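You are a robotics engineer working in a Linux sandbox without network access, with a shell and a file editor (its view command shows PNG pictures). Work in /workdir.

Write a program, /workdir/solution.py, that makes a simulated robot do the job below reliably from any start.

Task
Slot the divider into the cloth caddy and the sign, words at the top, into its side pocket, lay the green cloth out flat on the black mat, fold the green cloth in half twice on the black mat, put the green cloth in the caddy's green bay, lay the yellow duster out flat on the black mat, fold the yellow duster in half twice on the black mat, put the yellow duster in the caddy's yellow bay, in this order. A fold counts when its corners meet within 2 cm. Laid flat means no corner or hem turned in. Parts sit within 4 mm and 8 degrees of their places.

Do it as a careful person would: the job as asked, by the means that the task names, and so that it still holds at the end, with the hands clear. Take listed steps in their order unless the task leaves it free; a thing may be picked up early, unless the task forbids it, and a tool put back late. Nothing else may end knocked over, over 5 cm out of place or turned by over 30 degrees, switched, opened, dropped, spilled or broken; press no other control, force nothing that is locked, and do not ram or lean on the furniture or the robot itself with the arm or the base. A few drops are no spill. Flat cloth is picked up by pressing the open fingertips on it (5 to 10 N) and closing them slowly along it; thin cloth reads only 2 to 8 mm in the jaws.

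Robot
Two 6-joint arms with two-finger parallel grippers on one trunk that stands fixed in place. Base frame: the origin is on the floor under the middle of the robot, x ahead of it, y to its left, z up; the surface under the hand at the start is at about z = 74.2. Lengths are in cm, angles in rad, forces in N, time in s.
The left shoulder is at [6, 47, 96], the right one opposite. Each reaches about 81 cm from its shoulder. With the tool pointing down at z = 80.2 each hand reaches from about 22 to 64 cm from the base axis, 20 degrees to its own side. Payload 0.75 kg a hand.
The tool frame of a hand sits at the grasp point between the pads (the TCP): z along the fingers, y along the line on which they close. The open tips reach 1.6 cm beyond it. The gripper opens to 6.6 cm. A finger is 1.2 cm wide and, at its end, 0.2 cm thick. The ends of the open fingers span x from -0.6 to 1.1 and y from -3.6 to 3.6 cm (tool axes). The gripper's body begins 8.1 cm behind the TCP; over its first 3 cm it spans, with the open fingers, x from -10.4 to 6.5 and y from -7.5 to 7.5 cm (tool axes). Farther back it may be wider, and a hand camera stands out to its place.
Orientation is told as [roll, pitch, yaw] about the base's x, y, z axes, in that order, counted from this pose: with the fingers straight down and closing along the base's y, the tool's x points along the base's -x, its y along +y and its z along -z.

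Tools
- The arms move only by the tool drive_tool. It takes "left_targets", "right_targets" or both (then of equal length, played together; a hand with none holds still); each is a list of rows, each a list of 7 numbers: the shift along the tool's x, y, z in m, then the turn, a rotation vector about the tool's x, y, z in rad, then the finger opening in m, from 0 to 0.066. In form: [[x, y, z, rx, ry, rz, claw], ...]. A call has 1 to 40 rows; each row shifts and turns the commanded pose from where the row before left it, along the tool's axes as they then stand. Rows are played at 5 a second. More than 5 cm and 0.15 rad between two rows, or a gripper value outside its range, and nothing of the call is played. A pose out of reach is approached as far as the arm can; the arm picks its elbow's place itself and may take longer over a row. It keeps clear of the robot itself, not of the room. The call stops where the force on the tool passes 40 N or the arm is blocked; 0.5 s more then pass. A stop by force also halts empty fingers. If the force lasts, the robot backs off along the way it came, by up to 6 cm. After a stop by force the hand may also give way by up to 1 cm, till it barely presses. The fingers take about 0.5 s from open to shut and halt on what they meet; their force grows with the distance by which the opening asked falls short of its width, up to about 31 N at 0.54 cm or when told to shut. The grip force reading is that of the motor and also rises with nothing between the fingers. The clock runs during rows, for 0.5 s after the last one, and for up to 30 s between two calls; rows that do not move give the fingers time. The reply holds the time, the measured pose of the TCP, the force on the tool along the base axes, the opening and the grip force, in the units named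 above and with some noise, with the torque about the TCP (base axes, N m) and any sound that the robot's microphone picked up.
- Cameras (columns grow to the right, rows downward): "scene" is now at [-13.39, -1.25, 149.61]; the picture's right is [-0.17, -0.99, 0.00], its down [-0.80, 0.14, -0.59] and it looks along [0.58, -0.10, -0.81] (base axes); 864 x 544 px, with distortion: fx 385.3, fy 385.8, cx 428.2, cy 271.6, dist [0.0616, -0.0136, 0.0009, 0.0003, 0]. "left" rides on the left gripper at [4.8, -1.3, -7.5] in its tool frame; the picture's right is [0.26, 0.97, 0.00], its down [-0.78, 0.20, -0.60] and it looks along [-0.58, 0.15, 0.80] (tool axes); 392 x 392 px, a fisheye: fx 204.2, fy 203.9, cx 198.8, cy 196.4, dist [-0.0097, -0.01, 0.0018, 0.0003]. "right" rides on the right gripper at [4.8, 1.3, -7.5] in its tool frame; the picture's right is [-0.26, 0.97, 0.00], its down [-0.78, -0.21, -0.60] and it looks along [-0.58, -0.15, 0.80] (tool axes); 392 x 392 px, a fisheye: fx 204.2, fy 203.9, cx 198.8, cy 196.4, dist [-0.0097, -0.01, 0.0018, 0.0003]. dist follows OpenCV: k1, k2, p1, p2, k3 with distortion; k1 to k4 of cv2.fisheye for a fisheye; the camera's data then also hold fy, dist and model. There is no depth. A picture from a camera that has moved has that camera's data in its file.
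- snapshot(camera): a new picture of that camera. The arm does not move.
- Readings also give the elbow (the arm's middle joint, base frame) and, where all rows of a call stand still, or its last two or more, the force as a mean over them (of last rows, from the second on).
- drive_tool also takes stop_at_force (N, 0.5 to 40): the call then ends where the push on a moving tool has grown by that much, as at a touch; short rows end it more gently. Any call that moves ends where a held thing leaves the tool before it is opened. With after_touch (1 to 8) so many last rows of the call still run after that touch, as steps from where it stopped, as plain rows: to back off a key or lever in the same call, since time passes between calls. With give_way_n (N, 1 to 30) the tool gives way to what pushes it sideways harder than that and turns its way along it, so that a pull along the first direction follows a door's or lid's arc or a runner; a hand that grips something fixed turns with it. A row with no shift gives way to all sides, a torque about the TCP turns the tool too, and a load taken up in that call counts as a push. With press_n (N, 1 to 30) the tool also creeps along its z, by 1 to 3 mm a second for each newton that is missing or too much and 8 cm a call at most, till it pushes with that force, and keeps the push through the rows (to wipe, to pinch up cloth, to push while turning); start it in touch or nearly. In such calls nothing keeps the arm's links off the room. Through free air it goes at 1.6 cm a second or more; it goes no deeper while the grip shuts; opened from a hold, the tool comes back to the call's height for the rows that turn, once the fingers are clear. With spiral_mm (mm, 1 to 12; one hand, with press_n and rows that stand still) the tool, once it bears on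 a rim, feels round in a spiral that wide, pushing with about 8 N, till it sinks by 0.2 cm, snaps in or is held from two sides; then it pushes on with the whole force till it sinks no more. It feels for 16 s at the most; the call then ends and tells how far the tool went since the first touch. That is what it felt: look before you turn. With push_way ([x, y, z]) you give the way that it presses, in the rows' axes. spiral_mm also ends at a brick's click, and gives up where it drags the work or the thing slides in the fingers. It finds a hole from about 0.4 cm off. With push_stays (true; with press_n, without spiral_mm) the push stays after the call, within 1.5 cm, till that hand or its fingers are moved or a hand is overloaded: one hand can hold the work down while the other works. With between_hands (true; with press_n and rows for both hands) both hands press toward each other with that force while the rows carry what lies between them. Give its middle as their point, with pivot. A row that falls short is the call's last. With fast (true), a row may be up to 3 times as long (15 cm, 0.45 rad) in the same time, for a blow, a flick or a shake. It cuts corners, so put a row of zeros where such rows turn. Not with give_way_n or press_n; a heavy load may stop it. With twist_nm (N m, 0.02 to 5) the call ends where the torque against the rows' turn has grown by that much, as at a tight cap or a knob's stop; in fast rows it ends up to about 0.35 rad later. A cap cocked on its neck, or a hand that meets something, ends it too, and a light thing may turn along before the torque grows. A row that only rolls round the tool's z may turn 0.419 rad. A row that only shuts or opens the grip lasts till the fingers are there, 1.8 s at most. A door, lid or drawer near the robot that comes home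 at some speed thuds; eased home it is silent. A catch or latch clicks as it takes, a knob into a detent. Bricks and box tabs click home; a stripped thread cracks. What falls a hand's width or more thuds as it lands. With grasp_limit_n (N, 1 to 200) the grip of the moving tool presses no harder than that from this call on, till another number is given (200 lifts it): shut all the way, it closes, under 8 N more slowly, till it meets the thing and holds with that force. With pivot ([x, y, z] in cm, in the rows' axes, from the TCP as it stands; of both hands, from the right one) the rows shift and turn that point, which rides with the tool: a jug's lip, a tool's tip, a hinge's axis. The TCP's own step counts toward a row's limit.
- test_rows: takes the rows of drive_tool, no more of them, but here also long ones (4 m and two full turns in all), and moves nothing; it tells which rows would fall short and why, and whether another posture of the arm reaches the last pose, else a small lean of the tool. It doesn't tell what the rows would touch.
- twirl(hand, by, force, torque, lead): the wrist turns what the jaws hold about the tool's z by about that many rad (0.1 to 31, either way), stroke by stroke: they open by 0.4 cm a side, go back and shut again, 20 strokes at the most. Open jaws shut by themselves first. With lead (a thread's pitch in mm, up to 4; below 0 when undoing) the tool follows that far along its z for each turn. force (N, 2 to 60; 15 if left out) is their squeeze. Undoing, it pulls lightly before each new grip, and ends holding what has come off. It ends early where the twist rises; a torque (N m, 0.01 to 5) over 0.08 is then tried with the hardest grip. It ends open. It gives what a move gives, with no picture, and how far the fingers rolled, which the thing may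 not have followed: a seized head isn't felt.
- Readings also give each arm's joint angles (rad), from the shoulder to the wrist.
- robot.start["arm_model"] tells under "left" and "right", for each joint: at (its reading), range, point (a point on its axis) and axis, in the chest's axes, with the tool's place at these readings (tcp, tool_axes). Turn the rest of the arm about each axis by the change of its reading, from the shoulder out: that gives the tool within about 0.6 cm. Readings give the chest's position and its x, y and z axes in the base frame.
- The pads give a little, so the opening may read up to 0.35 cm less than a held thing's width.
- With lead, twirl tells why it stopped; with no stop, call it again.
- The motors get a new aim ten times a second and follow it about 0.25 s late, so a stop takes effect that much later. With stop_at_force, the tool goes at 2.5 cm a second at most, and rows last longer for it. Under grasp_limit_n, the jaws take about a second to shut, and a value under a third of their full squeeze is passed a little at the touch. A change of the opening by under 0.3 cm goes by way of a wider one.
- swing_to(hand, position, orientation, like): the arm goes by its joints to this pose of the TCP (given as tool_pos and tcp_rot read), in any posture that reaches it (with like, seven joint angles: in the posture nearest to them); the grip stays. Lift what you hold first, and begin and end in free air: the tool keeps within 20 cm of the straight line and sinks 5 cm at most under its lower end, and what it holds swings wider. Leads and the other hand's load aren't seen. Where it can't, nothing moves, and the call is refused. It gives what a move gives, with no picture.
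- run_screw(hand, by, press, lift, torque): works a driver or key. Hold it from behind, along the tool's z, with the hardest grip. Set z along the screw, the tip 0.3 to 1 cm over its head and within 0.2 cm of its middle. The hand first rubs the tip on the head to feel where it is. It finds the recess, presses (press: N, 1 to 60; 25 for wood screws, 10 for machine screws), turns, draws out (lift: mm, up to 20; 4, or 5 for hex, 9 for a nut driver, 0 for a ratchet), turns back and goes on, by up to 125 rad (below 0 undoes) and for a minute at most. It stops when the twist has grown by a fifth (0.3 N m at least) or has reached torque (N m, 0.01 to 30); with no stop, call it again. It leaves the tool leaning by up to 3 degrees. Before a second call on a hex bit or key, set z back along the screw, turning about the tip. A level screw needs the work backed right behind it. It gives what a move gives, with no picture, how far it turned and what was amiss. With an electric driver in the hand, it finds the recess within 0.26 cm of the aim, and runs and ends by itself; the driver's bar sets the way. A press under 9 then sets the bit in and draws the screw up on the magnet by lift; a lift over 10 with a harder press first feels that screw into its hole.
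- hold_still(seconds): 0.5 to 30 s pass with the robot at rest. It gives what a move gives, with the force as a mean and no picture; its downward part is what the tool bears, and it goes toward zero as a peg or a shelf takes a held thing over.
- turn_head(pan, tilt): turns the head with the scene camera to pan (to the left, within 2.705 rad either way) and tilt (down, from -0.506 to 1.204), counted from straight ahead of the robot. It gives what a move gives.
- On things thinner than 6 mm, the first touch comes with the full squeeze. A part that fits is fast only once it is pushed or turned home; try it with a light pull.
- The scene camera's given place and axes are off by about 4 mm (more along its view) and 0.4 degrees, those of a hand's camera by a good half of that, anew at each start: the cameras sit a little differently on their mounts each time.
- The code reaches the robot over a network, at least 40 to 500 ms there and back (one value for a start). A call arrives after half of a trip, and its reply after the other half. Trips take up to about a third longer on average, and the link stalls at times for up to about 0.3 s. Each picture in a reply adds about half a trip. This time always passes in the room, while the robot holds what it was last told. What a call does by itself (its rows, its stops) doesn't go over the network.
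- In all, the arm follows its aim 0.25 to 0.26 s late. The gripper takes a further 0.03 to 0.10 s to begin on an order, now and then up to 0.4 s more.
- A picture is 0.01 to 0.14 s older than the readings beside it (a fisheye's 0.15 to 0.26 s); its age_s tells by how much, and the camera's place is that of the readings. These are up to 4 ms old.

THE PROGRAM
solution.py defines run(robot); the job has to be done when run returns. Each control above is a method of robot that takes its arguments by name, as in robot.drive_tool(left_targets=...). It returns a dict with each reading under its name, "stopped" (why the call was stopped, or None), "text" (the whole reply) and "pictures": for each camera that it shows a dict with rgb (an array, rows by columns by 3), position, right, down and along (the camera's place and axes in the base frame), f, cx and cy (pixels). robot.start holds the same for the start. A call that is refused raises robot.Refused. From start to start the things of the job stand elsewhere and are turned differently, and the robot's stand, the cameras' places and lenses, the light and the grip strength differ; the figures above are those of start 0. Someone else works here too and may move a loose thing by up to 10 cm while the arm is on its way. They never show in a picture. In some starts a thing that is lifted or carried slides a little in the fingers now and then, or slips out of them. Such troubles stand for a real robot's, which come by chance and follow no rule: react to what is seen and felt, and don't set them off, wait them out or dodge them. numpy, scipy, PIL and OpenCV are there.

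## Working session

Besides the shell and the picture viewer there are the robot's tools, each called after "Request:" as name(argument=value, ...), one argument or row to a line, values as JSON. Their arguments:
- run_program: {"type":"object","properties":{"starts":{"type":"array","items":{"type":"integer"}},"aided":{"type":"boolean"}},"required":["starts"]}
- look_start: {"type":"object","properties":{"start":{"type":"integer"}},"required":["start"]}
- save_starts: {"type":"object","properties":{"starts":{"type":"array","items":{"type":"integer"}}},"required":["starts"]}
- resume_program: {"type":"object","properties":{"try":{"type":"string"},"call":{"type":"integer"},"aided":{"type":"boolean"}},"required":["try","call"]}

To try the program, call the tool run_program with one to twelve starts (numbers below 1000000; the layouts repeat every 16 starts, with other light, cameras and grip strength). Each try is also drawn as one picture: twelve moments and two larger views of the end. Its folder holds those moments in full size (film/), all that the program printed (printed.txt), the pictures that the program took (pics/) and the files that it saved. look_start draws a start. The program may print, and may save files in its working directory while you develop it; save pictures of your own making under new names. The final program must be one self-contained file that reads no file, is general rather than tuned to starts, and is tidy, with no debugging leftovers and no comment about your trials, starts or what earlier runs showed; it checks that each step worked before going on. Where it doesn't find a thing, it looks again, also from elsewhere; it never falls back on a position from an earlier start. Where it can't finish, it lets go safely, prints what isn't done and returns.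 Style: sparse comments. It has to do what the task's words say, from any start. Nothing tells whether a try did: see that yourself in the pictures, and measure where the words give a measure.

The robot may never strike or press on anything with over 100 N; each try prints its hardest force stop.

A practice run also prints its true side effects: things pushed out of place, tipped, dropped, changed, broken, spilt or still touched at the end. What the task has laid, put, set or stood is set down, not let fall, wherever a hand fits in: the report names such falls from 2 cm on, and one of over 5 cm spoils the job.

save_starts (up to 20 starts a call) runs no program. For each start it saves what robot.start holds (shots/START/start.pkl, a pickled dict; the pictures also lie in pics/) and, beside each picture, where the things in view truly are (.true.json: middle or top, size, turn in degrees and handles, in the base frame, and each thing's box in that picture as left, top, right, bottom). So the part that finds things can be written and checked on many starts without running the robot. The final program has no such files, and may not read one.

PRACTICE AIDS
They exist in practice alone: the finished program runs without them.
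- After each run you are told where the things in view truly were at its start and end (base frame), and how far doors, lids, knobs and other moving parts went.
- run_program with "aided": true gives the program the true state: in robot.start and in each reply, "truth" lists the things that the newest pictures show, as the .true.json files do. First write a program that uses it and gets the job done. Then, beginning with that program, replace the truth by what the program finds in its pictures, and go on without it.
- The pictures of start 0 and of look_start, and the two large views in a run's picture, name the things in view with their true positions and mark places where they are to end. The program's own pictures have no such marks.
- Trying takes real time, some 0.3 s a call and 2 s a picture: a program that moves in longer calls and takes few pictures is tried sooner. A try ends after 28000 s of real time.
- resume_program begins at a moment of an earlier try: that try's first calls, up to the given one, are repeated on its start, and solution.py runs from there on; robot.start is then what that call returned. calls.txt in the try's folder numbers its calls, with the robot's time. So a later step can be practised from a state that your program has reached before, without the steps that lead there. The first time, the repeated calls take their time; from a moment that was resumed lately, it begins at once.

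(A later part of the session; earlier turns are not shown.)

```bash
cd /workdir; cat src/h_spread.py src/i_fold.py src/f_outline.py
```

```text
class Spreader:
    """Opens a cloth out: what trails when it is drawn over the mat is always one of its corners or hems."""

    def __init__(self, hands, colour, side, thickness):
        self.hands, self.world, self.rig = hands, hands.world, hands.rig
        self.colour, self.side, self.thickness = colour, side, thickness
        mat = self.world.mat.pos
        self.near = mat[0] - MAT_SIZE[0] / 2 + 2.0
        self.middle = mat[1] + np.clip(-mat[1], -1.5, 1.5)
        self.rng = np.random.default_rng(0)
        self.doubtful, self.stale, self.crosswise, self.open_corner = [], 0, False, None

    def square(self, outline, tolerance):
        """The four corners, anticlockwise from the near right one, if the cloth is spread out on the mat."""
        box = cv2.boxPoints(cv2.minAreaRect(outline.points.astype(np.float32)))
        box = np.array(sorted(box, key=lambda p: angle_of(p - outline.centre)), float)
        sides = np.linalg.norm(box - np.roll(box, 1, 0), axis=1)
        short = -outline.inside(box)
        P('   square', round(outline.area / self.side ** 2, 3), sides[:2], short, self.world.on_mat(outline))
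        flat = outline.area > (1 - 0.035 * tolerance) * self.side ** 2 and np.abs(sides - self.side).max() < tolerance and short.max() < tolerance
        return box if flat and self.world.on_mat(outline) else None

    @staticmethod
    def bulge(outline, a, b):
        return np.abs((outline.between(a, b) - a.xy) @ left_of(unit(b.xy - a.xy))).max()

    def hems(self, outline):
        """Pairs of corners that seem to be the ends of one hem, the likeliest first."""
        found = []
        for a, b in product(outline.corners, repeat=2):
            length = norm(a.xy - b.xy) / self.side
            if 0.72 < length < 1.07 and len(outline.between(a, b)) * outline.plan.step < 1.25 * length * self.side:
                nearness = left_of(unit(b.xy - a.xy))[0]
                score = a.quality + b.quality + 0.2 * abs(nearness) - 3 * max(0.97 - length, 0) - 0.15 * self.bulge(outline, a, b)
                score -= 0.5 * sum(norm(c.xy - xy) < 6 for c in (a, b) for xy in self.doubtful)
                if score > 0.3 and (nearness > -0.5 or not self.hands.held):
                    found.append((score + self.rng.uniform(0, 0.1), a, b))
        return sorted(found, key=lambda f: -f[0])

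    def hem_pinches(self, outline):
        hands, rig = self.hands, self.rig
        held, hands.held, pair = hands.held, {}, None
        for score, a, b in self.hems(outline)[:3]:
            P('   hem', round(score, 2), a.xy, b.xy)
            left, right = (a, b) if a.xy[1] > b.xy[1] else (b, a)
            pair = pair or hands.together(hands.edge_pinches(rig.left, outline, left, left is a),
                                          hands.edge_pinches(rig.right, outline, right, right is a))
        hands.held = held
        return pair

    def tip_pinch(self, arm, outline, depth, partner=None):
        """A pinch at the corner that lies farthest by the measure depth."""
        farthest = max((depth(c.xy) for c in outline.corners), default=0)
        found = []
        for corner in outline.corners:
            # seen from the head, raised folds look like corners on the far side
            hidden = max(-corner.inward @ unit(corner.xy), 0) * (outline.area < 0.4 * self.side ** 2 and partner is None)
            cost = 0.4 * (farthest - depth(corner.xy)) - corner.sharpness + hidden + self.rng.uniform(0, 0.2)
            # held exactly on its diagonal, a cloth hides one free corner under the other
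            opposite = partner is not None and norm(corner.xy - partner) > self.side + 6.5
            for ahead in (True, False) if cost < 2 else ():
                options = {"offsets": (5.0, 6.0, 4.0)} if opposite else {}
                for pinch in self.hands.edge_pinches(arm, outline, corner, ahead, **options)[:1]:
                    towards = 0 if partner is None else pinch.along @ unit(partner - pinch.point)
                    found.append((cost + 0.6 * pinch.cost - 0.5 * towards, pinch))
        return min(found, key=lambda f: f[0])[1] if found else None

    def take_one_layer(self, pinches, outline):
        """Where an edge pinch has caught several layers, a light one farther in takes only the top one."""
        hands, again = self.hands, []
        hands.take(pinches, outline, self.colour)
        for p in pinches:
            pose = p.pose.shifted(-2.2 * p.outer * unit(at(p.pose.axes[:, 1], 0.0)) + at(p.along, 0.0) * 1.5)
            if p.arm.width > 0.18 + 1.3 * self.thickness and p.arm.reaches(pose) and hands.room(p.arm, pose) > 0.8:
                again.append(Pinch(p.arm, pose, p.point, 0.0, p.along))
                again[-1].outer, again[-1].offset, again[-1].bite = p.outer, p.offset + 1.5, 5.7
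        if again:
            hands.let_go(*(p.arm for p in again))
            hands.take(again, outline, self.colour, 0.3, 4.0)

    def any_pinch(self, outline):
        """A pinch somewhere on the cloth, for when no corner can be had."""
        hands, plan = self.hands, outline.plan
        spots = plan.xy[outline.field > min(2.5, 0.6 * outline.field.max())]
        for spot in spots[self.rng.permutation(len(spots))[:25]]:
            for arm, yaw in product(self.rig.arms, (0.0, np.pi / 2)):
                pinches = hands.ridge_pinches(arm, at(spot, SURFACE + 0.9), heading(self.world.caddy.yaw + yaw), 0.0, 5.5)
                if pinches and spot[0] > self.world.edge + 3:
                    return pinches[0]
        raise Mishap("the cloth is out of reach")

    def trail(self, arm):
        """One hand lets the cloth hang free and draws it out along the table."""
        hands, here, x = self.hands, arm.goal, self.near + 7.5
        top = self.side * 1.41
        if arm is self.rig.left:
            first, way = max(self.world.mat.pos[1] - 12, -12), ((0, top), (14, top - 14), (28, 12), (38, 4), (44, 2))
        else:
            first, way = self.world.mat.pos[1] + 10, ((-6, top), (0, top - 10), (-8, 14), (-16, 4), (-19, 2))
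        tips = [np.array([x, first + y, SURFACE + z]) for y, z in way]
        tips = [at(here.tip + share * (tips[0] - here.tip), SURFACE + z) for share, z in ((0.1, 16), (0.5, top - 5))] + tips
        path = [arm.reaching(tips[0], here.facing)]
        path += [arm.reaching(tip, -arm.side * max(abs(arm.bearing(tip)), 0.9), 0.15) for tip in tips[1:]]
        hands.carry({arm: path[:3]}, 20, rest=4)
        hands.carry({arm: path[3:]}, 20)
        self.crosswise = False
        if arm is self.rig.right:
            hands.let_go(arm)

    def spread(self):
        """Both hands let the cloth hang free, pull it taut and draw it onto the mat."""
        hands, arms = self.hands, self.rig.arms
        span = norm(arms[0].goal.tip - arms[1].goal.tip) - 0.3
        hang = np.array([self.near + 6, self.middle, SURFACE + self.side + 3])
        facings = hands.hang(hang, span)
        while span < 1.41 * self.side - 2:
            span += 2.0
            hands.both([hands.pair(hang, span, facings)], 8, rest=1)
            P('   span', round(span, 1), round(hands.span(), 1))
            if span - hands.span() > 0.8:
                break
        span = hands.span() - 0.6
        is_hem = abs(span + sum(p.offset for p in hands.held.values()) - self.side) < 3
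        length = np.interp(span, [self.side - 2, 1.41 * self.side - 5], [self.side - 1.5, 0.75 * self.side])
        # a pinched hem stays turned in unless it leads the way
        leading = np.array([hands.held[arm].outer * arm.goal.axes[0, 1] for arm in arms])
        towards = is_hem and (leading < 0).all()
        if towards:
            end = self.near + 1.5
            way = [(end + x, SURFACE + z, cant) for x, z, cant in (
                (length + 4, length + 2, -1), (length - 1, length - 2, -1), (0.6 * length, 0.58 * length, -1),
                (0.3 * length, 0.22 * length, -0.6), (3, 2.5, 0), (0, 1.2, 0))]
        else:
            end = self.near + length + 0.8
            way = [(x, z, cant * (x < end - 5)) for x, z, cant in hands.over_edge(length, end, 1.2)]
        middle = self.middle - is_hem * (hands.held[arms[0]].offset - hands.held[arms[1]].offset) / 2
        while middle < self.middle + 8 and hands.room(arms[1], hands.pair(at([end, middle], SURFACE), span, facings)[1].opened(4.5)) < 1.0:
            middle += 0.5
        pairs = [hands.pair(np.array([x, middle, z]), span, facings, cant=0.3 * cant) for x, z, cant in way]
        P('   spread', round(span, 1), 'hem', is_hem, 'leading', leading, 'middle', middle)
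        hands.both(pairs[:1], 15, rest=3)
        hands.both(pairs[1:], [20] * (len(pairs) - 2) + [10])
        self.doubtful = [arm.goal.tip[:2] for arm, lead in zip(arms, leading) if (lead < 0) != towards]
        self.crosswise = not is_hem
        if is_hem:
            hands.let_go(*arms)

    def strokes(self, arm, corner, centre):
        """Ways of stroking out over a corner, the best first."""
        for skew in (0.0, 0.3, -0.3, 0.55, -0.55):
            outward = heading(angle_of(corner - centre) + skew)
            start = corner + 1.9 * unit(centre - corner) - 3.0 * outward
            found = []
            for p in self.hands.ridge_pinches(arm, at(start, SURFACE), left_of(outward), 0.0, 0.6):
                end, p.along = p.pose.shifted(at(2.8 * outward, 0.0), 6.2), outward
                if self.hands.room(arm, end) > 0.5 and arm.reaches(end):
                    found.append(p)
            if found:
                break
        return found

    def smooth(self, outline, corners):
        for pair in (corners[[3, 0]], corners[[2, 1]]):
            options = [self.strokes(arm, corner, corners.mean(0)) for arm, corner in zip(self.rig.arms, pair)]
            pinches = self.hands.together(*options) or [found[0] for found in options if found][:1]
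            P('   smooth', [len(found) for found in options], len(pinches))
            if pinches:
                self.hands.stroke(pinches, outline, self.colour)

    def open_further(self, outline):
        hands, rig, held = self.hands, self.rig, list(self.hands.held)
        share, hint, self.open_corner = outline.area / self.side ** 2, self.open_corner, None
        self.stale = 0 if share > 0.8 else self.stale
        pinches = self.hem_pinches(outline) if share > 0.48 and len(held) != 1 and self.stale < 2 else None
        if pinches:
            self.stale += 1
            hands.let_go(*held)
            self.take_one_layer(pinches, outline)
            return self.spread()
        if held:
            keeper = min(held[::-1], key=lambda arm: hands.held[arm].offset > 3.5 or not hands.held[arm].outer)
            hold = keeper.goal.tip[:2]
            hands.let_go(*(arm for arm in held if arm is not keeper))
            pinch = self.tip_pinch(rig.other(keeper), outline, (lambda xy: -xy[0]) if self.crosswise else lambda xy: norm(xy - hold), hold)
            if pinch is None or norm(pinch.point - hold) < 14 or len(hands.missed) > 1:
                return hands.let_go(keeper)
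            self.take_one_layer([pinch], outline) if self.crosswise else hands.take([pinch], outline, self.colour)
            return self.spread()
        self.stale = 0
        pinch = len(hands.missed) < 3 and self.tip_pinch(rig.left, outline, lambda xy: 0.0 if hint is None else -norm(xy - hint))
        if pinch and (hint is not None or share > 0.4):
            self.take_one_layer([pinch], outline)
        else:
            pinch = pinch or self.any_pinch(outline)
            hands.take([pinch], outline, self.colour)
        return self.trail(pinch.arm)

    def carry_on(self):
        """After a mishap: a corner that is still held is kept for the next step."""
        hands = self.hands
        try:
            hands.lift_free()
            if len(hands.held) == 1:
                arm, = hands.held
                if arm.goal.tip[2] > SURFACE + 5:
                    hands.stand_by()
                    self.trail(arm)
                return
        except Mishap:
            pass
        hands.recover()

    def lay_flat(self, suits, looks=20):
        """Gives the outline and the corners of the flat cloth, once they suit what follows."""
        hands, smoothed = self.hands, False
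        for tries in range(looks):
            try:
                outline = hands.look(self.colour)
                corners = None if hands.held else self.square(outline, 1.5 if smoothed else 2.2)
                if corners is None or not suits(corners):
                    smoothed = False
                    self.open_further(outline)
                elif smoothed:
                    return outline, corners
                else:
                    measure(TOP[0], 'flat0', outline); P('M   doubtful', self.doubtful)
                    self.smooth(outline, corners)
                    smoothed = True
            except Mishap as mishap:
                P('M   mishap', ROBOT[0].n, str(mishap)[:60])
                self.carry_on()
        raise Trouble("it could not be laid out flat")


class Folder:
    """Folds by pinching along the middle: the halves hang together and are drawn down onto the mat."""

    def __init__(self, spreader):
        self.spreader, self.hands, self.world, self.rig = spreader, spreader.hands, spreader.world, spreader.rig
        self.colour, self.side, self.thickness = spreader.colour, spreader.side, spreader.thickness
        self.spine = heading(0.0)

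    def box(self, outline):
        """The outline's four corners, anticlockwise, beginning with the two that end the last fold's spine."""
        points = cv2.boxPoints(cv2.minAreaRect(outline.points.astype(np.float32)))
        points = sorted(points, key=lambda p: wrap(angle_of(p - outline.centre) - angle_of(self.spine) - np.pi / 2))
        corners = [outline.corner_near(p, 2.0) for p in points]
        return np.array([p if c is None else c.xy for p, c in zip(points, corners)])

    def release(self, arms, opening=2.4):
        """Opens the hands without moving the finger under the spine, and draws them back along the fingers."""
        paths = {}
        for arm in arms:
            here = arm.goal
            opened = here.shifted(here.axes[:, 1] * np.sign(here.axes[2, 1]) * opening / 2, opening)
            paths[arm] = [opened, opened.shifted(-3 * here.axes[:, 2]), opened.shifted(-4 * here.axes[:, 2] + 3 * UP, opening + 1.5)]
        self.hands.held.clear()
        self.hands.insist(paths, 8, grip_speed=4)

    def middle_pinches(self, corners, inset=2.2):
        near_right, far_right, far_left, near_left = corners
        # the half that ends on top comes out a little longer
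        share = 0.5 - 0.7 * self.thickness / self.side
        left, right = near_left + share * (far_left - near_left), near_right + share * (far_right - near_right)
        along = unit(left - right)
        return self.hands.together(*(self.hands.ridge_pinches(arm, at(end - arm.side * inset * along, SURFACE), -arm.side * along, 16)
                                     for arm, end in zip(self.rig.arms, (left, right))))

    def fold_once(self, outline, corners):
        hands, spreader, length = self.hands, self.spreader, self.side / 2 - 1.5
        pinches = self.middle_pinches(corners)
        span = norm(pinches[0].pose.tip - pinches[1].pose.tip) - 0.3
        hands.take(pinches, outline, self.colour, 0.1)
        DBG_note(self, 'nip1')
        facings = hands.hang(np.array([spreader.near + 6, spreader.middle, SURFACE + length + 3]), span)
        way = hands.over_edge(length, spreader.near + length + 0.8, 1.3)
        mat = self.world.mat.pos[1]
        middle = mat + (1.5 if mat > 1 else -1.5)
        pairs = [hands.pair(np.array([x, middle, z]), span, facings, cant=0.45 * cant) for x, z, cant in way]
        hands.both(pairs[:1], 12, rest=3)
        hands.both(pairs[1:], 10, rest=1)
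        DBG_note(self, 'laid1')
        self.release(self.rig.arms)
        self.spine = heading(0.0)

    def lift(self, arm, height):
        here = arm.goal
        return [arm.reaching(at(here.tip, SURFACE + z), here.facing, 0.1, grip=0.0) for z in (6, height)]

    def cross_pinches(self, outline):
        """Two ridges across the halved cloth, so close together that the near hand leans over the far one's camera."""
        hands, corners = self.hands, self.box(outline)
        along = unit(left_of(corners[3] - corners[2] + corners[0] - corners[1]))
        along *= np.sign(along[0])
        hem, spine = corners[2:].mean(0), corners[:2].mean(0)
        centre, half = (hem + spine) / 2, abs((spine - hem) @ along) / 2
        found = []
        for arm in self.rig.arms:
            near = hands.ridge_pinches(arm, at(centre - (half - 2.0) * along, SURFACE + self.thickness), along, 16, 4.0, (0.45, 0.55, 0.63), [0])
            far = hands.ridge_pinches(self.rig.other(arm), at(centre + (half - 2.3) * along, SURFACE + self.thickness), along, 16, 4.0,
                                      (0.07, 0.0, -0.08, -0.16, -0.24), [0])
            found += [pair for pair in [hands.together(near, far, 2.7)] if pair]
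        if not found:
            raise Mishap("the cloth is out of reach")
        return min(found, key=lambda pair: pair[0].cost)

    def fold_again(self, outline):
        hands, length = self.hands, self.side / 2 - 1.5
        near, far = pinches = self.cross_pinches(outline)
        hands.hover({near.arm: near.pose.shifted(at(-2.9 * near.along, HOVER)), far.arm: far.pose.raised(HOVER)})
        hands.reach_for(pinches, outline, self.colour, 0.1)
        stopped = hands.nip(pinches, X.force, X.rows)
        P('M   nip2', X.force, X.rows, [p.arm.width for p in pinches], near.arm.name, [np.round(p.pose.axes[0, 2], 2) for p in pinches], stopped)
        hands.grasped(pinches, stopped)
        DBG_note(self, 'nip2')
        start = level((near.pose.tip + far.pose.tip) / 2, near.pose.tip[2], angle_of(near.along))
        holds, yaw = {p.arm: start.inverse() @ p.pose for p in pinches}, -near.arm.side * np.pi / 2

        def carried(frames):
            return {arm: [(frame @ hold).opened(0.0) for frame in frames] for arm, hold in holds.items()}

        way = hands.over_edge(length, self.spreader.near + length + 1.0, 1.3 + 2 * self.thickness)
        for cant, y in product((0.45, 0.35, 0.25, 0.15, 0.0), (-4, -2, 0, 2, 4)):
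            frames = [Pose([x, y, z], turn([0, share * (cant if x > 35 else 0.45), 0]) @ turn(UP * yaw)) for x, z, share in way]
            if all(arm.reaches(*path[-2:], slack=0.3) and hands.room(arm, path[-1]) > 1 for arm, path in carried(frames).items()):
                break
        P('   bar', cant, y)
        lifted = start.raised(length + 3 - self.thickness)
        turning = [level(start.pos + share ** 2 * (frames[0].pos - start.pos), lifted.pos[2], start.yaw + share * (yaw - start.yaw))
                   for share in (0.2, 0.4, 0.6, 0.8)]
        hands.carry(carried([lifted, *turning, frames[0]]), 12, rest=3)
        DBG_note(self, 'hang2')
        hands.carry(carried(frames[1:]), 10, rest=1)
        DBG_note(self, 'laid2')
        self.release(self.rig.arms)
        self.spine = heading(0.0)

    def take_spine(self, outline, arm, bite=2.0, opening=3.6):
        """One fingertip comes down on the spine while the other slides in under it."""
        hands, corners = self.hands, self.box(outline)
        middle, along = corners[:2].mean(0), unit(corners[1] - corners[0])
        inward = left_of(along)
        for cant in (0.38, 0.28, 0.18):
            tip = at(middle + inward * (bite - opening / 2 * np.cos(cant)), SURFACE + opening / 2 * np.sin(cant) + 0.1)
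            options = [option for yaw in (angle_of(along), angle_of(-along))
                       for option in islice(hands.fitting(arm, tip, yaw, opening, cant_towards(inward, yaw, cant)), 1)]
            if options:
                break
        else:
            raise Mishap("the cloth is out of reach")
        pinch = Pinch(arm, min(options, key=lambda o: o[0])[1], middle, 12)
        hands.reach_for([pinch], outline, self.colour, 0.15)
        DBG_shot(self, arm, 're1')
        start = pinch.pose.raised(-0.4)
        closed = start.shifted(at(inward * np.cos(cant), -np.sin(cant)) * opening / 2, 0.0)
        stopped = self.rig.move({arm: closed}, 4, grip_speed=2.5, rest=2)
        DBG_shot(self, arm, 're2')
        hands.grasped([pinch], stopped)
        return np.sign(inward @ left_of(heading(pinch.pose.facing)))

    def stow(self, outline):
        """Draws the cloth by its spine over the caddy's rim into the bay."""
        hands, arm, length = self.hands, self.rig.right, self.side / 2 - 1
        side = self.take_spine(outline, arm)
        bay = self.world.bay(self.colour)
        facing, height = bay.yaw + (side < 0) * np.pi, 1.3 + 2 * self.thickness
        path = [arm.reaching(bay @ [0, y, z], facing, 0.1, side * cant, 0.0) for y, z, cant in (
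            (13.5, length + 2.5, 0.2), (12, length + 1, 0.3), (5, 0.75 * length, 0.3), (-2.5, 5, 0.3), (-6.1, height + 0.5, 0.25), (-6.1, height, 0.25))]
        hands.carry({arm: self.lift(arm, length + 3) + path[:1]}, 12, rest=3)
        DBG_note(self, 'hang3')
        P('   room', [round(hands.room(arm, p), 1) for p in path])
        hands.carry({arm: path[1:]}, 8, rest=1)
        DBG_note(self, 'laid3')
        self.release([arm])


class Corner:
    """A convex point of an outline, with the directions of the edges that leave it."""

    def __init__(self, outline, index):
        self.index = index
        lines, bend = [], 0.0
        for way in (1, -1):
            points = outline.stretch(index + 3 * way, index + 15 * way)
            middle = points.mean(0)
            _, spread, axes = np.linalg.svd(points - middle)
            lines.append((middle, axes[0] * np.sign(axes[0] @ (points[-1] - points[0]))))
            bend += spread[1] / np.sqrt(len(points))
        (a, self.ahead), (b, self.behind) = lines
        self.angle = float(np.arccos(np.clip(self.ahead @ self.behind, -1, 1)))
        self.xy = outline.points[index]
        meet = a + self.ahead * np.linalg.lstsq(np.c_[self.ahead, -self.behind], b - a, rcond=None)[0][0]
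        blunt = norm(meet - self.xy)
        if blunt < 0.8:
            self.xy = meet
        self.inward = unit(self.ahead + self.behind)
        self.quality = float(np.exp(-((self.angle - np.pi / 2) / 0.4) ** 2 - (blunt / 0.9) ** 2 - (bend / 0.25) ** 2))
        self.sharpness = float(np.clip((2.2 - outline.wedge(index)) / 0.8, 0, 1))


class Outline:
    """A cloth seen from above; its points run anticlockwise, a grid step apart."""

    def __init__(self, plan, mask, z):
        self.plan, self.mask, self.z = plan, mask, z
        self.area = mask.sum() * plan.step ** 2
        self.centre = plan.xy[mask].mean(0)
        self.field = plan.distance(~mask) - plan.distance(mask)
        rim = max(cv2.findContours(mask.astype(np.uint8), cv2.RETR_EXTERNAL, cv2.CHAIN_APPROX_NONE)[0], key=len)
        points = ndi.gaussian_filter1d(plan.low + rim[:, 0, ::-1] * plan.step, 1.0, axis=0, mode="wrap")
        if cv2.contourArea(points.astype(np.float32), True) < 0:
            points = points[::-1]
        points = np.vstack([points, points[:1]])
        way = np.r_[0, np.cumsum(np.linalg.norm(np.diff(points, axis=0), axis=1))]
        self.points = np.stack([np.interp(np.arange(0, way[-1], plan.step), way, p) for p in points.T], 1)
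        into, onward = self.points - np.roll(self.points, 8, 0), np.roll(self.points, -8, 0) - self.points
        turning = wrap(np.arctan2(onward[:, 1], onward[:, 0]) - np.arctan2(into[:, 1], into[:, 0]))
        peaks = (turning == ndi.maximum_filter1d(turning, 15, mode="wrap")) & (turning > 0.45)
        self.corners = [Corner(self, int(k)) for k in np.flatnonzero(peaks)]

    def stretch(self, first, last):
        way = 1 if last >= first else -1
        return self.points[np.arange(first, last + way, way) % len(self.points)]

    def wedge(self, index):
        a, tip, b = self.points[(index + np.array([-8, 0, 8])) % len(self.points)]
        return float(np.arccos(np.clip(unit(a - tip) @ unit(b - tip), -1, 1)))

    def corner_near(self, xy, within=3.0):
        near = [c for c in self.corners if norm(c.xy - xy) < within]
        return min(near, key=lambda c: norm(c.xy - xy) - 2 * c.sharpness, default=None)

    def between(self, a, b):
        return self.stretch(a.index, a.index + (b.index - a.index) % len(self.points))

    def inside(self, xy):
        """Distance from the rim, negative outside."""
        return self.plan.value(self.field, xy, -9.0)

    def rim(self, xy, inward):
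        """Where a line coming inward past xy first meets the cloth."""
        line = xy + np.outer(np.arange(-3.5, 4, 0.1), inward)
        depth = self.inside(line)
        enters = np.flatnonzero((depth[:-1] <= 0) & (depth[1:] > 0))
        return line[enters[0]] + 0.05 * inward if len(enters) else None


def cloth_share(view, colour):
    """For each pixel, how much of it the cloth covers; NaN where the fingers hide the view."""
    rgb = view.rgb.astype(np.float32) * (TABLE_COLOUR / view.balance).astype(np.float32)
    rough = view.classes == colour
    core, rest = morph(rough, cv2.MORPH_ERODE, 1), ~morph(rough, cv2.MORPH_DILATE, 1) & (view.classes > 0)

    def nearby(where):
        weight = cv2.GaussianBlur(where.astype(np.float32), (0, 0), 1.5)[..., None]
        return cv2.GaussianBlur(rgb * where[..., None], (0, 0), 1.5) / np.maximum(weight, 1e-4), weight[..., 0] > 0.01

    (cloth, has_cloth), (ground, has_ground) = nearby(core), nearby(rest)
    share = ((rgb - ground) * (cloth - ground)).sum(-1) / np.maximum(((cloth - ground) ** 2).sum(-1), 1)
    share = np.where(has_cloth & has_ground & ~core & ~rest, np.clip(share, 0, 1), rough)
    return np.where(view.classes > 0, share, np.nan).astype(np.float32)
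```

```bash
cd /workdir; cat dev/dbg.py dev/p_x.py dev/p_h.py; cat src/a_geom.py
```

```text
import pickle, time, os, json
np.set_printoptions(precision=2, suppress=True, linewidth=170, legacy='1.25')
def P(*a):
    with open('log.txt','a') as f: print(*a, file=f)
class _Counting:
    def __init__(self,robot): self._r=robot; self.n=0; self.truth={}; self.start=robot.start; self.Refused=robot.Refused; self.time=robot.start.get('time',0)
    def __getattr__(self,name):
        f=getattr(self._r,name)
        def g(**k):
            self.n+=1
            r=f(**k)
            self.time=r.get('time',self.time)
            for t in r.get('truth') or []: self.truth[t['name']]=t
            return r
        return g
ROBOT=[None]; VERBOSE=False
def guarded(fn):
    def run(robot):
        import traceback
        ROBOT[0]=_Counting(robot)
        try: fn(ROBOT[0])
        except Exception: P(traceback.format_exc()); print('CRASH')
    return run
class _Pk(pickle.Pickler):
    def persistent_id(self,o):
        if isinstance(o,type) and globals().get(o.__name__) is o: return 'C'+o.__name__
        if o is ROBOT[0]: return 'R'
class _Un(pickle.Unpickler):
    def persistent_load(self,p): return ROBOT[0] if p=='R' else globals()[p[1:]]
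def checkpoint(w,tag=''):
    n=ROBOT[0].n
    w.rig.reply={k:v for k,v in w.rig.reply.items() if k!='pictures'}
    with open(f'ck{n}.pkl','wb') as f: _Pk(f).dump((w,n,ROBOT[0].truth))
    if tag: P('CHECKPOINT',n,tag,'t',ROBOT[0].time)
def restore():
    run,n=open('/workdir/dev/resume.txt').read().split()
    w,n,ROBOT[0].truth=_Un(open(f'/workdir/runs/{run}/ck{n}.pkl','rb')).load()
    ROBOT[0].n=n
    return w
def T(name):
    t=ROBOT[0].truth.get({GREEN:'green cloth',YELLOW:'yellow duster'}.get(name,name))
    return t
def corners(name):
    t=T(name); return None if t is None else np.array(t['own_corners'])
_cu=World.close_up
def close_up(self,arm,*a,**k):
    v=_cu(self,arm,*a,**k); VERBOSE and P('   close_up',ROBOT[0].n,arm.name,v.fitted,v.surprise[:3],np.degrees(v.surprise[3:])); return v
World.close_up=close_up
_k=[0]
def save(name,im):
    _k[0]+=1; cv2.imwrite(f'd{ROBOT[0].n:03d}_{_k[0]:02d}_{name}.png',np.ascontiguousarray(im[:,:,::-1]))
def dots(im,px,c=(255,0,255),r=1):
    for q in np.reshape(px,(-1,2)):
        if abs(q).max()<5000: cv2.circle(im,(int(round(q[0])),int(round(q[1]))),r,c,-1)
    return im
_play=Rig.play
def play(self,paths,*a,**k):
    r=_play(self,paths,*a,**k)
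    x=[l for l in self.reply['text'].split('\n') if not l.startswith(('left_','right_','chest','head','time','stops so')) and 'joints allow' not in l and "row's line" not in l]
    if x: P('   !',ROBOT[0].n,self.reply['time'],x)
    return r
Rig.play=play
if 'Fitter' in globals():
    _ih=Fitter.in_hand
    def in_hand(self,arm,plate,held):
        h,v=_ih(self,arm,plate,held)
        if h is not None:
            P('   in_hand',h.pos,held.twist_to(h)*[1,1,1,57,57,57],arm.width)
            pose=v.tool@h; save('held',dots(v.rgb.copy(),v.project(pose@plate.edges(pose,v.pos).points)))
        else: P('   LOST',arm.width)
        return h,v
    Fitter.in_hand=in_hand
WALL=time.time()
_ov=World.overview
def overview(self):
    self.last=_ov(self); return self.last
World.overview=overview
def my_corners(w,c):
    t=T(c); m=T('black mat')
    if t is None or m is None: return None
    return np.array(t['own_corners'])+at(w.mat.pos[:2]-np.array(m['top'])[:2],0.0)
def DBG_look(h,colour,o,tag='look'):
    w=h.world; v=w.last; t=T(colour)
    P('LOOK',ROBOT[0].n,'t',ROBOT[0].time,'wall',round(time.time()-WALL),'held',[a.name for a in h.held],'area',o and round(o.area/28**2,2),t and (t['lies_open'],t['own_corners']))
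    if o is None: return
    P('    ',[(tuple(np.round(q.xy,1).tolist()),round(np.degrees(q.angle)),round(q.quality,2)) for q in o.corners])
    sub=Plan(o.centre-23,o.centre+23,46/320); im=sample(v.rgb,v.project(at(sub.xy,SURFACE))).copy()
    for q in o.corners: cv2.circle(im,tuple(int(x) for x in sub.cell(q.xy)[::-1]),int(3+6*q.quality),(255,0,0),1)
    c=my_corners(w,colour)
    if c is not None: dots(im,sub.cell(c)[:,::-1],r=2)
    save(tag,im[::-1,::-1]); keep(v,c,colour,tag)
    w.last=None; checkpoint(TOP[0])
TOP=[None]
def keep(v,c,colour,tag):
    with open(f'h{ROBOT[0].n:03d}_{tag}.pkl','wb') as f: pickle.dump(({k:x for k,x in v.__dict__.items() if k!='tool'},c,colour),f)
def DBG_aim(view,point,o,shift):
    im=view.rgb.copy(); dots(im,view.project(at(o.points[::2]+shift,o.z)),r=0)
    dots(im,view.project(at(point+shift,SURFACE)),(255,0,0),3)
    save('aim',im[:320,36:356])
def DBG_shot(f,arm,tag):
    v=f.world.view(arm.name); save(tag,v.rgb[:320,36:356][::-1,::-1]); keep(v,my_corners(f.world,f.colour),f.colour,tag+arm.name)
def record(f,tag,**k):
    c=my_corners(f.world,f.colour)
    d=dict(tag=tag,n=ROBOT[0].n,t=ROBOT[0].time,colour='gy'[f.colour==YELLOW],c=None if c is None else np.round(c,2).tolist(),tips=[np.round(a.pose.tip,2).tolist() for a in f.rig.arms],w=[a.width for a in f.rig.arms],**k)
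    with open('rec.jsonl','a') as g: print(json.dumps(d),file=g)
def DBG_note(f,tag):
    w=f.world; v=w.overview(); c=my_corners(w,f.colour); w.last=None
    im=v.rgb.copy()
    if c is not None: dots(im,v.project(c))
    save(tag,im[130:450,290:610]); record(f,tag)
def DBG_hand(sp,arm,tag):
    v=sp.world.close_up(arm,learn=False); keep(v,my_corners(sp.world,sp.colour),sp.colour,tag+arm.name)
    save(tag,v.rgb[:320,36:356][::-1,::-1])
START=int(re.findall(r'start(\d+)',os.getcwd()+'start0')[0])
class X: force,rows=((20,9),(14,3),(24,6))[START//2%3]; iron=(7,12)[START//6%2]
def measure(f,tag,o=None):
    c=my_corners(f.world,f.colour); t=T(f.colour)
    if c is None: return
    box=None if o is None else np.round(sorted(cv2.minAreaRect(o.points.astype(np.float32))[1]),1)
    if tag[:4]=='flat': r='open %.2f sides %s z %s'%(t['lies_open'],np.round([norm(c[k]-c[k-1]) for k in range(4)],1),np.round(c[:,2]-74.2,1))
    elif tag=='f1':
        pairs=min((((0,1),(2,3)),((0,3),(1,2))),key=lambda p:sum(norm(c[a]-c[b]) for a,b in p))
        pairs=sorted([sorted([c[a],c[b]],key=lambda q:q[2]) for a,b in pairs],key=lambda p:-p[0][1])
        r='WORST %.1f '%max(norm(a-b) for a,b in pairs)+' '.join(str(np.round(b-a,1)) for a,b in pairs)
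    else:
        d=c[np.argsort(c[:,2])]
        r='XY %.1f 3d %.1f '%(max(norm((a-b)[:2]) for a in c for b in c),max(norm(a-b) for a in c for b in c))+' '.join(str(np.round(q-d[0],1)) for q in d[1:])
    ref=f.world.mat.pos if tag!='stow' else f.world.bay(f.colour).pos
    P('M','gy'[f.colour==YELLOW],tag,ROBOT[0].n,'t%d'%ROBOT[0].time,r,'box',box,'at',np.round((c.mean(0)-ref)[:2],1))
    record(f,tag,box=None if box is None else box.tolist(),spine=f.spine.tolist())
def peek(f,o,tag):
    h=f.hands; a=h.rig.right; yaw=0.9
    xy=o.centre if o is not None else f.world.bay(f.colour).pos[:2]
    h.hover({a:a.reaching(at(xy-5*heading(yaw),SURFACE+9),yaw,-0.1,0,6.6)})
    DBG_hand(f,a,'peek'+tag)
def cloth(h,colour,f=None,stage=0,attempts=2,looks=9):
    if f is None: f=Folder(Spreader(h,colour,28.0,0.3 if colour==GREEN else 0.15))
    sp=f.spreader; TOP[0]=f
    for attempt in range(attempts):
        try:
            if stage<1:
                o,c=sp.lay_flat(f.middle_pinches,looks); measure(f,'flat',o)
                f.fold_once(o,c)
            if stage<2:
                o=h.look(colour,0.15+f.thickness); measure(f,'f1',o)
                f.fold_again(o)
            o=h.look(colour,0.15+2*f.thickness); measure(f,'f2',o); peek(f,o,'f2')
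            f.stow(o)
            peek(f,None,'stow'); h.rig.park(); DBG_note(f,'end'); measure(f,'stow'); f.world.overview(); keep(f.world.last,my_corners(f.world,colour),colour,'endlook'); return True
        except Mishap as m:
            P('M MISHAP',ROBOT[0].n,m); h.recover(); stage=0
@guarded
def run(robot):
    rig=Rig(robot); w=World(rig); rig.park(); w.survey(); w.calibrate(); f=Fitter(w); f.place(f.divider); f.place(f.sign)
    h=Hands(w)
    if cloth(h,GREEN): cloth(h,YELLOW)
@guarded
def run(robot):
    rig=Rig(robot); w=World(rig); rig.park(); w.survey(); w.calibrate(); f=Fitter(w); f.place(f.divider); f.place(f.sign)
    cloth(Hands(w),(GREEN,YELLOW)[START%2],attempts=1)
import re
from itertools import islice, product

import cv2
import numpy as np
from scipy import ndimage as ndi
from scipy.optimize import least_squares
from scipy.spatial.transform import Rotation

UP = np.array([0.0, 0.0, 1.0])
POINT_DOWN = np.diag([-1.0, 1.0, -1.0])


def unit(v):
    v = np.asarray(v, float)
    return v / np.maximum(np.linalg.norm(v, axis=-1, keepdims=True), 1e-9)


def norm(v):
    return float(np.linalg.norm(v))


def turn(vector):
    return cv2.Rodrigues(np.asarray(vector, float))[0]


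def turn_of(matrix):
    return Rotation.from_matrix(matrix).as_rotvec()


def wrap(angle, period=2 * np.pi):
    return (angle + period / 2) % period - period / 2


def at(xy, z):
    xy = np.asarray(xy, float)[..., :2]
    return np.concatenate([xy, np.broadcast_to(z, xy.shape[:-1])[..., None]], -1)


def heading(angle):
    return np.array([np.cos(angle), np.sin(angle)])


def angle_of(v):
    return float(np.arctan2(v[1], v[0]))


def left_of(v):
    return np.array([-v[1], v[0]])


class View:
    """A picture with its camera model."""

    def __init__(self, picture):
        self.rgb = np.asarray(picture["rgb"])
        self.pos = np.array(picture["position"], float)
        u, _, vt = np.linalg.svd(np.array([picture[k] for k in ("right", "down", "along")], float).T)
        self.axes = u @ vt
        self.focal = np.array([picture["f"], picture.get("fy", picture["f"])], float)
        self.centre = np.array([picture["cx"], picture["cy"]], float)
        self.dist = np.array(picture["dist"], float)
        self.fisheye = picture["model"] == "fisheye"

    def project(self, points, pos=None, axes=None):
        p = (np.asarray(points, float) - (self.pos if pos is None else pos)) @ (self.axes if axes is None else axes)
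        k = self.dist
        if self.fisheye:
            r = np.maximum(np.hypot(p[..., 0], p[..., 1]), 1e-9)
            t = np.arctan2(r, p[..., 2])
            s = np.minimum(t * t, 3.0)
            xy = p[..., :2] * (t * (1 + s * (k[0] + s * (k[1] + s * (k[2] + s * k[3])))) / r)[..., None]
        else:
            x, y = np.moveaxis(p[..., :2] / np.maximum(p[..., 2:], 1e-3), -1, 0)
            s = np.minimum(x * x + y * y, 3.0)
            g = 1 + s * (k[0] + s * (k[1] + s * k[4]))
            xy = np.stack([x * g + 2 * k[2] * x * y + k[3] * (s + 2 * x * x),
                           y * g + k[2] * (s + 2 * y * y) + 2 * k[3] * x * y], -1)
        return xy * self.focal + self.centre

    def rays(self, pixels):
        pixels = np.asarray(pixels, float)
        xy = (pixels.reshape(-1, 2) - self.centre) / self.focal
        k = self.dist
        if self.fisheye:
            r = np.maximum(np.linalg.norm(xy, axis=1), 1e-9)
            t = r
            for _ in range(5):
                s = t * t
                t = r / (1 + s * (k[0] + s * (k[1] + s * (k[2] + s * k[3]))))
            d = np.c_[xy * (np.sin(t) / r)[:, None], np.cos(t)]
        else:
            d = unit(at(cv2.undistortPoints(xy[:, None], np.eye(3), k)[:, 0], 1.0))
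        return (d @ self.axes.T).reshape(pixels.shape[:-1] + (3,))

    def on_plane(self, pixels, z):
        d = self.rays(pixels)
        return self.pos + d * ((z - self.pos[2]) / np.minimum(d[..., 2], -0.02))[..., None]


def sample(image, pixels, outside=0.0):
    pixels = np.asarray(pixels, np.float32)
    grid = pixels if pixels.ndim == 3 else pixels.reshape(-1, 1, 2)
    out = cv2.remap(image, np.ascontiguousarray(grid), None, cv2.INTER_LINEAR,
                    borderMode=cv2.BORDER_CONSTANT, borderValue=(outside,) * 3)
    return out.reshape(pixels.shape[:-1] + image.shape[2:])
```

```bash
cd /workdir; cat runs/037_start62/log.txt; cat src/d_world.py
```

```text
left (33, 5) 0.1 -0.3 [-0.07 -0.11 -0.1 ] [-0.28  1.57  8.98] None
left (33, 5) 0.1 -0.7 [-0.06 -0.14 -0.1 ] [-2.89  4.54 14.02] None
left (33, 5) 0.1 -1.1 [-0.04 -0.18 -0.12] [-6.14  9.56 19.66] None
left (33, 5) 0.1 -1.5 [-0.03 -0.21 -0.12] [-6.    8.74 25.61] None
left (33, -8) 0.6 -0.3 [-0.02 -0.29  0.22] [-2.63 10.27  3.01] None
left (33, -8) 0.6 -0.7 [-0.01 -0.32  0.24] [-3.02 10.46  5.43] None
left (33, -8) 0.6 -1.1 [-0.02 -0.35  0.24] [-4.67 13.44  8.73] None
left (33, -8) 0.6 -1.5 [ 0.   -0.4   0.24] [-4.85 10.26 10.83] None
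left (42, 8) 0.1 -0.3 [-0.17  0.06 -0.02] [-6.16  6.73  4.51] None
left (42, 8) 0.1 -0.7 [-0.08  0.05 -0.03] [-9.17 10.21 11.3 ] None
left (42, 8) 0.1 -1.1 [-0.01  0.03 -0.05] [-11.71  13.31  17.19] None
left (42, 8) 0.1 -1.5 [ 0.03  0.03 -0.06] [-14.85  16.33  22.14] None
right (33, -12) 0.1 -0.3 [-0.03 -0.23  0.02] [-0.5   0.69  7.82] None
right (33, -12) 0.1 -0.7 [-0.03 -0.23  0.02] [-3.86 -4.2  14.59] None
right (33, -12) 0.1 -1.1 [-0.02 -0.23  0.02] [-6.16 -6.91 20.18] None
right (33, -12) 0.1 -1.5 [-0.01 -0.22  0.01] [-12.33 -13.44  27.67] None
right (38, -6) 0.0 -0.3 [ 0.09  0.03 -0.11] [-4.34 -5.62  3.71] None
right (38, -6) 0.0 -0.7 [ 0.11  0.07 -0.12] [-6.51 -8.14 10.68] None
right (38, -6) 0.0 -1.1 [ 0.12  0.11 -0.14] [ -9.29 -11.47  16.75] None
right (38, -6) 0.0 -1.5 [ 0.13  0.14 -0.15] [-10.76 -12.92  21.78] None
right (58, -18) 0.3 -0.3 [0.2  0.04 0.41] [-4.25 -1.6   2.21] None
right (58, -18) 0.3 -0.7 [0.27 0.07 0.25] [-10.77  -4.49   5.71] None
right (58, -18) 0.3 -1.1 [0.3  0.07 0.25] [-6.51 -3.48  8.87] None
right (58, -18) 0.3 -1.5 [0.33 0.06 0.25] [-11.29  -5.41  12.38] None
right (33, -4) 0.6 -0.3 [0.04 0.03 0.39] [-5.61 -9.01 13.24] None
right (33, -4) 0.6 -0.7 [0.05 0.08 0.39] [ -8.38 -11.31  19.86] None
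right (33, -4) 0.6 -1.1 [0.05 0.1  0.4 ] [-10.28 -15.5   25.14] None


MAT_SIZE = (39.0, 37.0)
TRAY_SIZE = (37.64, 18.64, 4.0)
TRAY_FLOOR = 0.2
BAY_OFFSET = {GREEN: -9.6, YELLOW: 9.62}
LABEL_SIZE = (3.96, 10.97)
POCKET, POCKET_SIZE = np.array([0, -10.31, 1.4]), (5.76, 2.0, 2.8)
FINGER = ((1.9, -0.9, 0.9, 0.5), (-2.5, -1.3, 1.5, 2.6), (-3.5, -1.5, 2.3, 4.5), (-6, -2.2, 2.3, 5), (-9, -2.5, 2.0, 5))


class Trouble(Exception):
    pass


def blobs(mask, least):
    """Connected regions of at least so many pixels, largest first."""
    count, labels, stats, _ = cv2.connectedComponentsWithStats(mask.astype(np.uint8), connectivity=4)
    order = 1 + np.argsort(-stats[1:, cv2.CC_STAT_AREA])
    return [labels == k for k in order[:12] if stats[k, cv2.CC_STAT_AREA] >= least]


def disc(radius):
    return cv2.getStructuringElement(cv2.MORPH_ELLIPSE, (2 * int(radius) + 1,) * 2)


def morph(mask, operation, radius):
    return cv2.morphologyEx(mask.astype(np.uint8), operation, disc(radius)) > 0


def finger_mask(view, tool, width):
    mask = np.zeros(view.rgb.shape[:2], np.uint8)
    for side in (-1, 1):
        rings = np.array([[[x, side * (width / 2 + y), z] for x, y in ((x0, -0.15), (x1, -0.15), (x1, y1), (x0, y1))]
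                          for z, x0, x1, y1 in FINGER])
        for a, b in zip(rings, rings[1:]):
            for t in np.arange(4) / 4:
                corners = np.vstack([a + (b - a) * t, a + (b - a) * (t + 0.25)])
                cv2.fillConvexPoly(mask, cv2.convexHull(view.project(tool @ corners).astype(np.int32)), 1)
    rows, columns = np.indices(mask.shape)
    return (mask > 0) | (np.hypot(columns - view.centre[0], rows - view.centre[1]) > view.focal[0]) | (
        rows > view.centre[1] + 0.75 * view.focal[1])


class Plan:
    """A top-down grid over the table."""

    def __init__(self, low, high, step):
        self.low, self.step = np.array(low, float), step
        self.xy = np.stack(np.meshgrid(*(np.arange(a, b, step) for a, b in zip(low, high)), indexing="ij"), -1)

    def classes(self, view, z):
        pixels = view.project(at(self.xy, z)).astype(np.float32)
        return cv2.remap(view.classes, pixels, None, cv2.INTER_NEAREST, borderMode=cv2.BORDER_CONSTANT)

    def cell(self, xy):
        return (np.asarray(xy)[..., :2] - self.low) / self.step

    def value(self, grid, xy, outside=0.0):
        return sample(grid.astype(np.float32), self.cell(xy)[..., ::-1], outside)

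    def fill(self, polygon):
        mask = np.zeros(self.xy.shape[:2], np.uint8)
        cv2.fillPoly(mask, [np.round(self.cell(polygon)[:, ::-1] * 8).astype(np.int32)], 1, shift=3)
        return mask > 0

    def distance(self, mask):
        return cv2.distanceTransform((~mask).astype(np.uint8), cv2.DIST_L2, 5) * self.step


def rectangle(pose, size, margin=0.0):
    return (pose @ at(np.array([[-1, -1], [1, -1], [1, 1], [-1, 1]]) * (np.array(size[:2]) / 2 + margin), 0.0))[:, :2]


def box_distance(points, pose, size):
    beyond = np.abs(pose.inverse() @ points) - np.asarray(size) / 2
    return float((np.linalg.norm(np.maximum(beyond, 0), axis=-1) + np.minimum(beyond.max(-1), 0)).min())


def planar(pose, x):
    return pose.twisted(np.r_[x[0], x[1], 0, 0, 0, x[2]])


def mat_edges():
    return Edges.rectangle(np.zeros(3), MAT_SIZE, DARK, TABLE, 0.7)


def caddy_edges(eye):
    labels = [Edges.rectangle([x, 0, 0.26], LABEL_SIZE, colour, WHITE, 0.5) for colour, x in BAY_OFFSET.items()]
    return Edges(Edges.silhouette(np.array([0, 0, 1.82]), TRAY_SIZE, eye, WHITE, TABLE | DARK, 0.6, foot=0.05),
                 Edges.silhouette(POCKET, POCKET_SIZE, eye, WHITE, TABLE, 0.4, foot=0.05), *labels)


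class World:
    """Cameras and the things that stay: table, mat and caddy."""

    def __init__(self, rig):
        self.rig, self.robot = rig, rig.robot
        self.plan = Plan((12, -85), (92, 85), 0.25)
        self.balance = {}
        self.head_error = np.zeros(6)
        self.mat = self.caddy = self.table = self.edge = self.gaze = None
        self.fitted = []

    def view(self, camera):
        view = View(self.robot.snapshot(camera=camera)["pictures"][camera])
        colour = table_colour(view.rgb)
        self.balance[camera] = self.balance.get(camera, TABLE_COLOUR) if colour is None else colour
        view.balance = self.balance[camera]
        view.classes = classify(view.rgb, view.balance)
        return view

    def overview(self):
        view = self.view("scene")
        view.pos, view.axes = view.pos + self.head_error[:3], turn(self.head_error[3:]) @ view.axes
        return view

    def landmarks(self, eye):
        parts = [(mat_edges(), self.mat), (caddy_edges(self.caddy.inverse() @ eye), self.caddy)]
        parts += [(plate.edges(self.caddy @ plate.seat, eye, 0.6), self.caddy @ plate.seat) for plate in self.fitted[:1]]
        return Edges(*(edges.moved(pose.pos, pose.axes) for edges, pose in parts))

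    def caddy_gap(self, points):
        """Clearance of points from the caddy's walls and its pocket."""
        x, y, z = TRAY_SIZE
        walls = [((0, k * (y / 2 - 0.3)), (x, 0.6, z)) for k in (-1, 1)] + [((k * (x / 2 - 0.3), 0), (0.6, y, z)) for k in (-1, 1)]
        gaps = [box_distance(points, self.caddy @ level(xy, 1.8, 0.0), size) for xy, size in walls]
        return min(gaps + [box_distance(points, self.caddy @ Pose(POCKET), POCKET_SIZE)])

    def bay(self, colour):
        return self.caddy @ Pose([BAY_OFFSET[colour], 0, TRAY_FLOOR])

    def on_mat(self, outline):
        return (np.abs(self.mat.inverse() @ at(outline.points, SURFACE))[:, :2] < np.array(MAT_SIZE) / 2).all()

    def glance(self, pan, tilt):
        self.rig.note(self.robot.turn_head(pan=self.gaze[0] + pan, tilt=min(self.gaze[1] + tilt, 1.2)))

    def survey(self):
        for self.gaze in ((0.0, 0.9), (0.0, 1.05), (0.3, 0.85), (-0.3, 0.85)):
            self.glance(0.0, 0.0)
            if self.find_fixtures(self.view("scene")):
                return
        raise Trouble("the mat and the caddy were not found")

    def find_fixtures(self, view):
        plan = self.plan
        classes = plan.classes(view, SURFACE)
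        blue = blobs(morph(classes == TABLE, cv2.MORPH_OPEN, 2), 1500)
        if not blue:
            return False
        top = cv2.boxPoints(cv2.minAreaRect(plan.xy[np.any(blue, 0)].astype(np.float32)))
        self.table = plan.fill(top)
        self.edge = plan.xy[self.table & (np.abs(plan.xy[..., 1]) < 15), 0].min()
        dark = blobs(morph(morph(self.table & (classes == DARK), cv2.MORPH_CLOSE, 2), cv2.MORPH_OPEN, 4), 9000)
        caddy = self.spot_caddy(view)
        if not dark or caddy is None:
            return False
        centre, _, degrees = cv2.minAreaRect(plan.xy[dark[0]].astype(np.float32))
        mat = level(centre, SURFACE, caddy.yaw + wrap(np.radians(degrees) - caddy.yaw, np.pi / 2))
        x, fitted, _ = fit_edges(view, lambda x: mat_edges(), lambda x: lambda p: view.project(planar(mat, x) @ p),
                                 np.zeros(3), [1, 1, 0.05], (8, 4, 2))
        mat, own = planar(mat, x), (mat_edges(), caddy_edges(caddy.inverse() @ view.pos))

        def projector(x):
            # the caddy's points are told from the mat's by their height
            return lambda p: view.project(np.where(p[:, 2:] < -50, planar(mat, x[6:9]) @ (p + 100 * UP), planar(caddy, x[9:]) @ p),
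                                          view.pos + x[:3], turn(x[3:6]) @ view.axes)

        both = Edges(own[0].moved(-100 * UP, np.eye(3)), own[1])
        x, fitted, _ = fit_edges(view, lambda x: both, projector, np.zeros(12),
                                 np.r_[[0.8] * 3, [0.012] * 3, [3, 3, 0.1] * 2], (4, 3, 2, 2))
        self.head_error, self.mat, self.caddy = x[:6], planar(mat, x[6:9]), planar(caddy, x[9:])
        return fitted > 0.5 * len(both.points)

    def spot_caddy(self, view):
        plan = self.plan
        white = blobs(morph(self.table & (plan.classes(view, SURFACE + 2) == WHITE), cv2.MORPH_OPEN, 1), 3000)
        classes = plan.classes(view, SURFACE + TRAY_FLOOR)
        for region in white:
            inside = plan.fill(cv2.convexHull(plan.xy[region].astype(np.float32))[:, 0])
            labels = [blobs(inside & (classes == colour), 200) for colour in (GREEN, YELLOW)]
            if all(labels):
                green, yellow = (plan.xy[found[0]].mean(0) for found in labels)
                return level((green + yellow) / 2, SURFACE, angle_of(yellow - green))
        return None

    def track_caddy(self, view):
        """Follows the caddy in an overview, in case it was moved."""
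        edges = caddy_edges(self.caddy.inverse() @ view.pos)
        best = None
        for guess in (self.caddy, self.spot_caddy(view)):
            if guess is not None:
                x, fitted, _ = fit_edges(view, lambda x: edges, lambda x: lambda p: view.project(planar(guess, x) @ p),
                                         np.zeros(3), [2, 2, 0.1], (8, 4, 2, 2))
                if best is None or fitted > best[0] + 10:
                    best = fitted, planar(guess, x)
        change = self.caddy.twist_to(best[1])
        if best[0] > 70 and (norm(change[:3]) > 0.25 or abs(change[5]) > 0.012):
            self.caddy = best[1]

    def close_up(self, arm, rough=False, learn=True):
        """A picture from a hand, placed by the mat and the caddy where they show."""
        view = self.view(arm.name)
        view.unmasked = view.classes.copy()
        view.classes[finger_mask(view, arm.read, arm.width)] = 0
        mount = arm.read.inverse() @ Pose(view.pos, view.axes)
        basis = arm.error_basis(arm.read)
        expected = basis @ arm.offsets

        def camera(x):
            return arm.read.twisted(x) @ mount

        def projector(x):
            lens = camera(x)
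            return lambda p: view.project(p, lens.pos, lens.axes)

        edges = self.landmarks(camera(expected).pos)
        spread, reaches = ([1.5] * 3 + [0.12] * 3, (32, 20, 12, 6, 3, 2, 2)) if rough else ([1.0] * 3 + [0.04] * 3, (9, 5, 3, 2, 2))
        x, view.fitted, covariance = fit_edges(view, lambda x: edges, projector, expected, spread, reaches)
        view.surprise = x - expected
        plausible = rough or (norm(view.surprise[:3]) < 1.0 and norm(view.surprise[3:]) < 0.05)
        if view.fitted < (90 if rough else 40) or not plausible:
            x, view.fitted = expected, 0
        elif learn and view.fitted >= 90:
            arm.learn(x, covariance / 12)
        lens = camera(x)
        view.pos, view.axes = lens.pos, lens.axes
        view.tool = arm.pose.twisted(x - basis @ arm.offsets)
        return view

    def calibrate(self):
        rig, mat = self.rig, self.mat.pos
        for arm in rig.arms:
            inward = -arm.side * np.pi / 2
            stations = [(mat[0] - 12, 12, 21, 0.6, 0.15), (mat[0] - 12, 13, 14, 1.0, 0.0), (mat[0] + 4, 19, 15, 0.9, 0.3),
                        (mat[0] - 9, 6, 15, 0.55, 0.4), (mat[0] - 10, 16, 16, 0.15, 0.0)]
            seen = 0
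            for x, aside, height, facing, lean in stations:
                pose = Pose([x, mat[1] + arm.side * aside, SURFACE + height], hand_axes(facing * inward, lean), OPEN)
                while not arm.reaches(pose, slack=0.5):
                    pose = pose.shifted(unit(at(arm.shoulder - pose.pos, 0.0)))
                rig.move({arm: pose}, rest=1)
                seen += self.close_up(arm, rough=seen < 3).fitted > 0
            rig.park(arm)
            if seen < 2:
                raise Trouble(f"the {arm.name} hand's camera did not find the mat")
```

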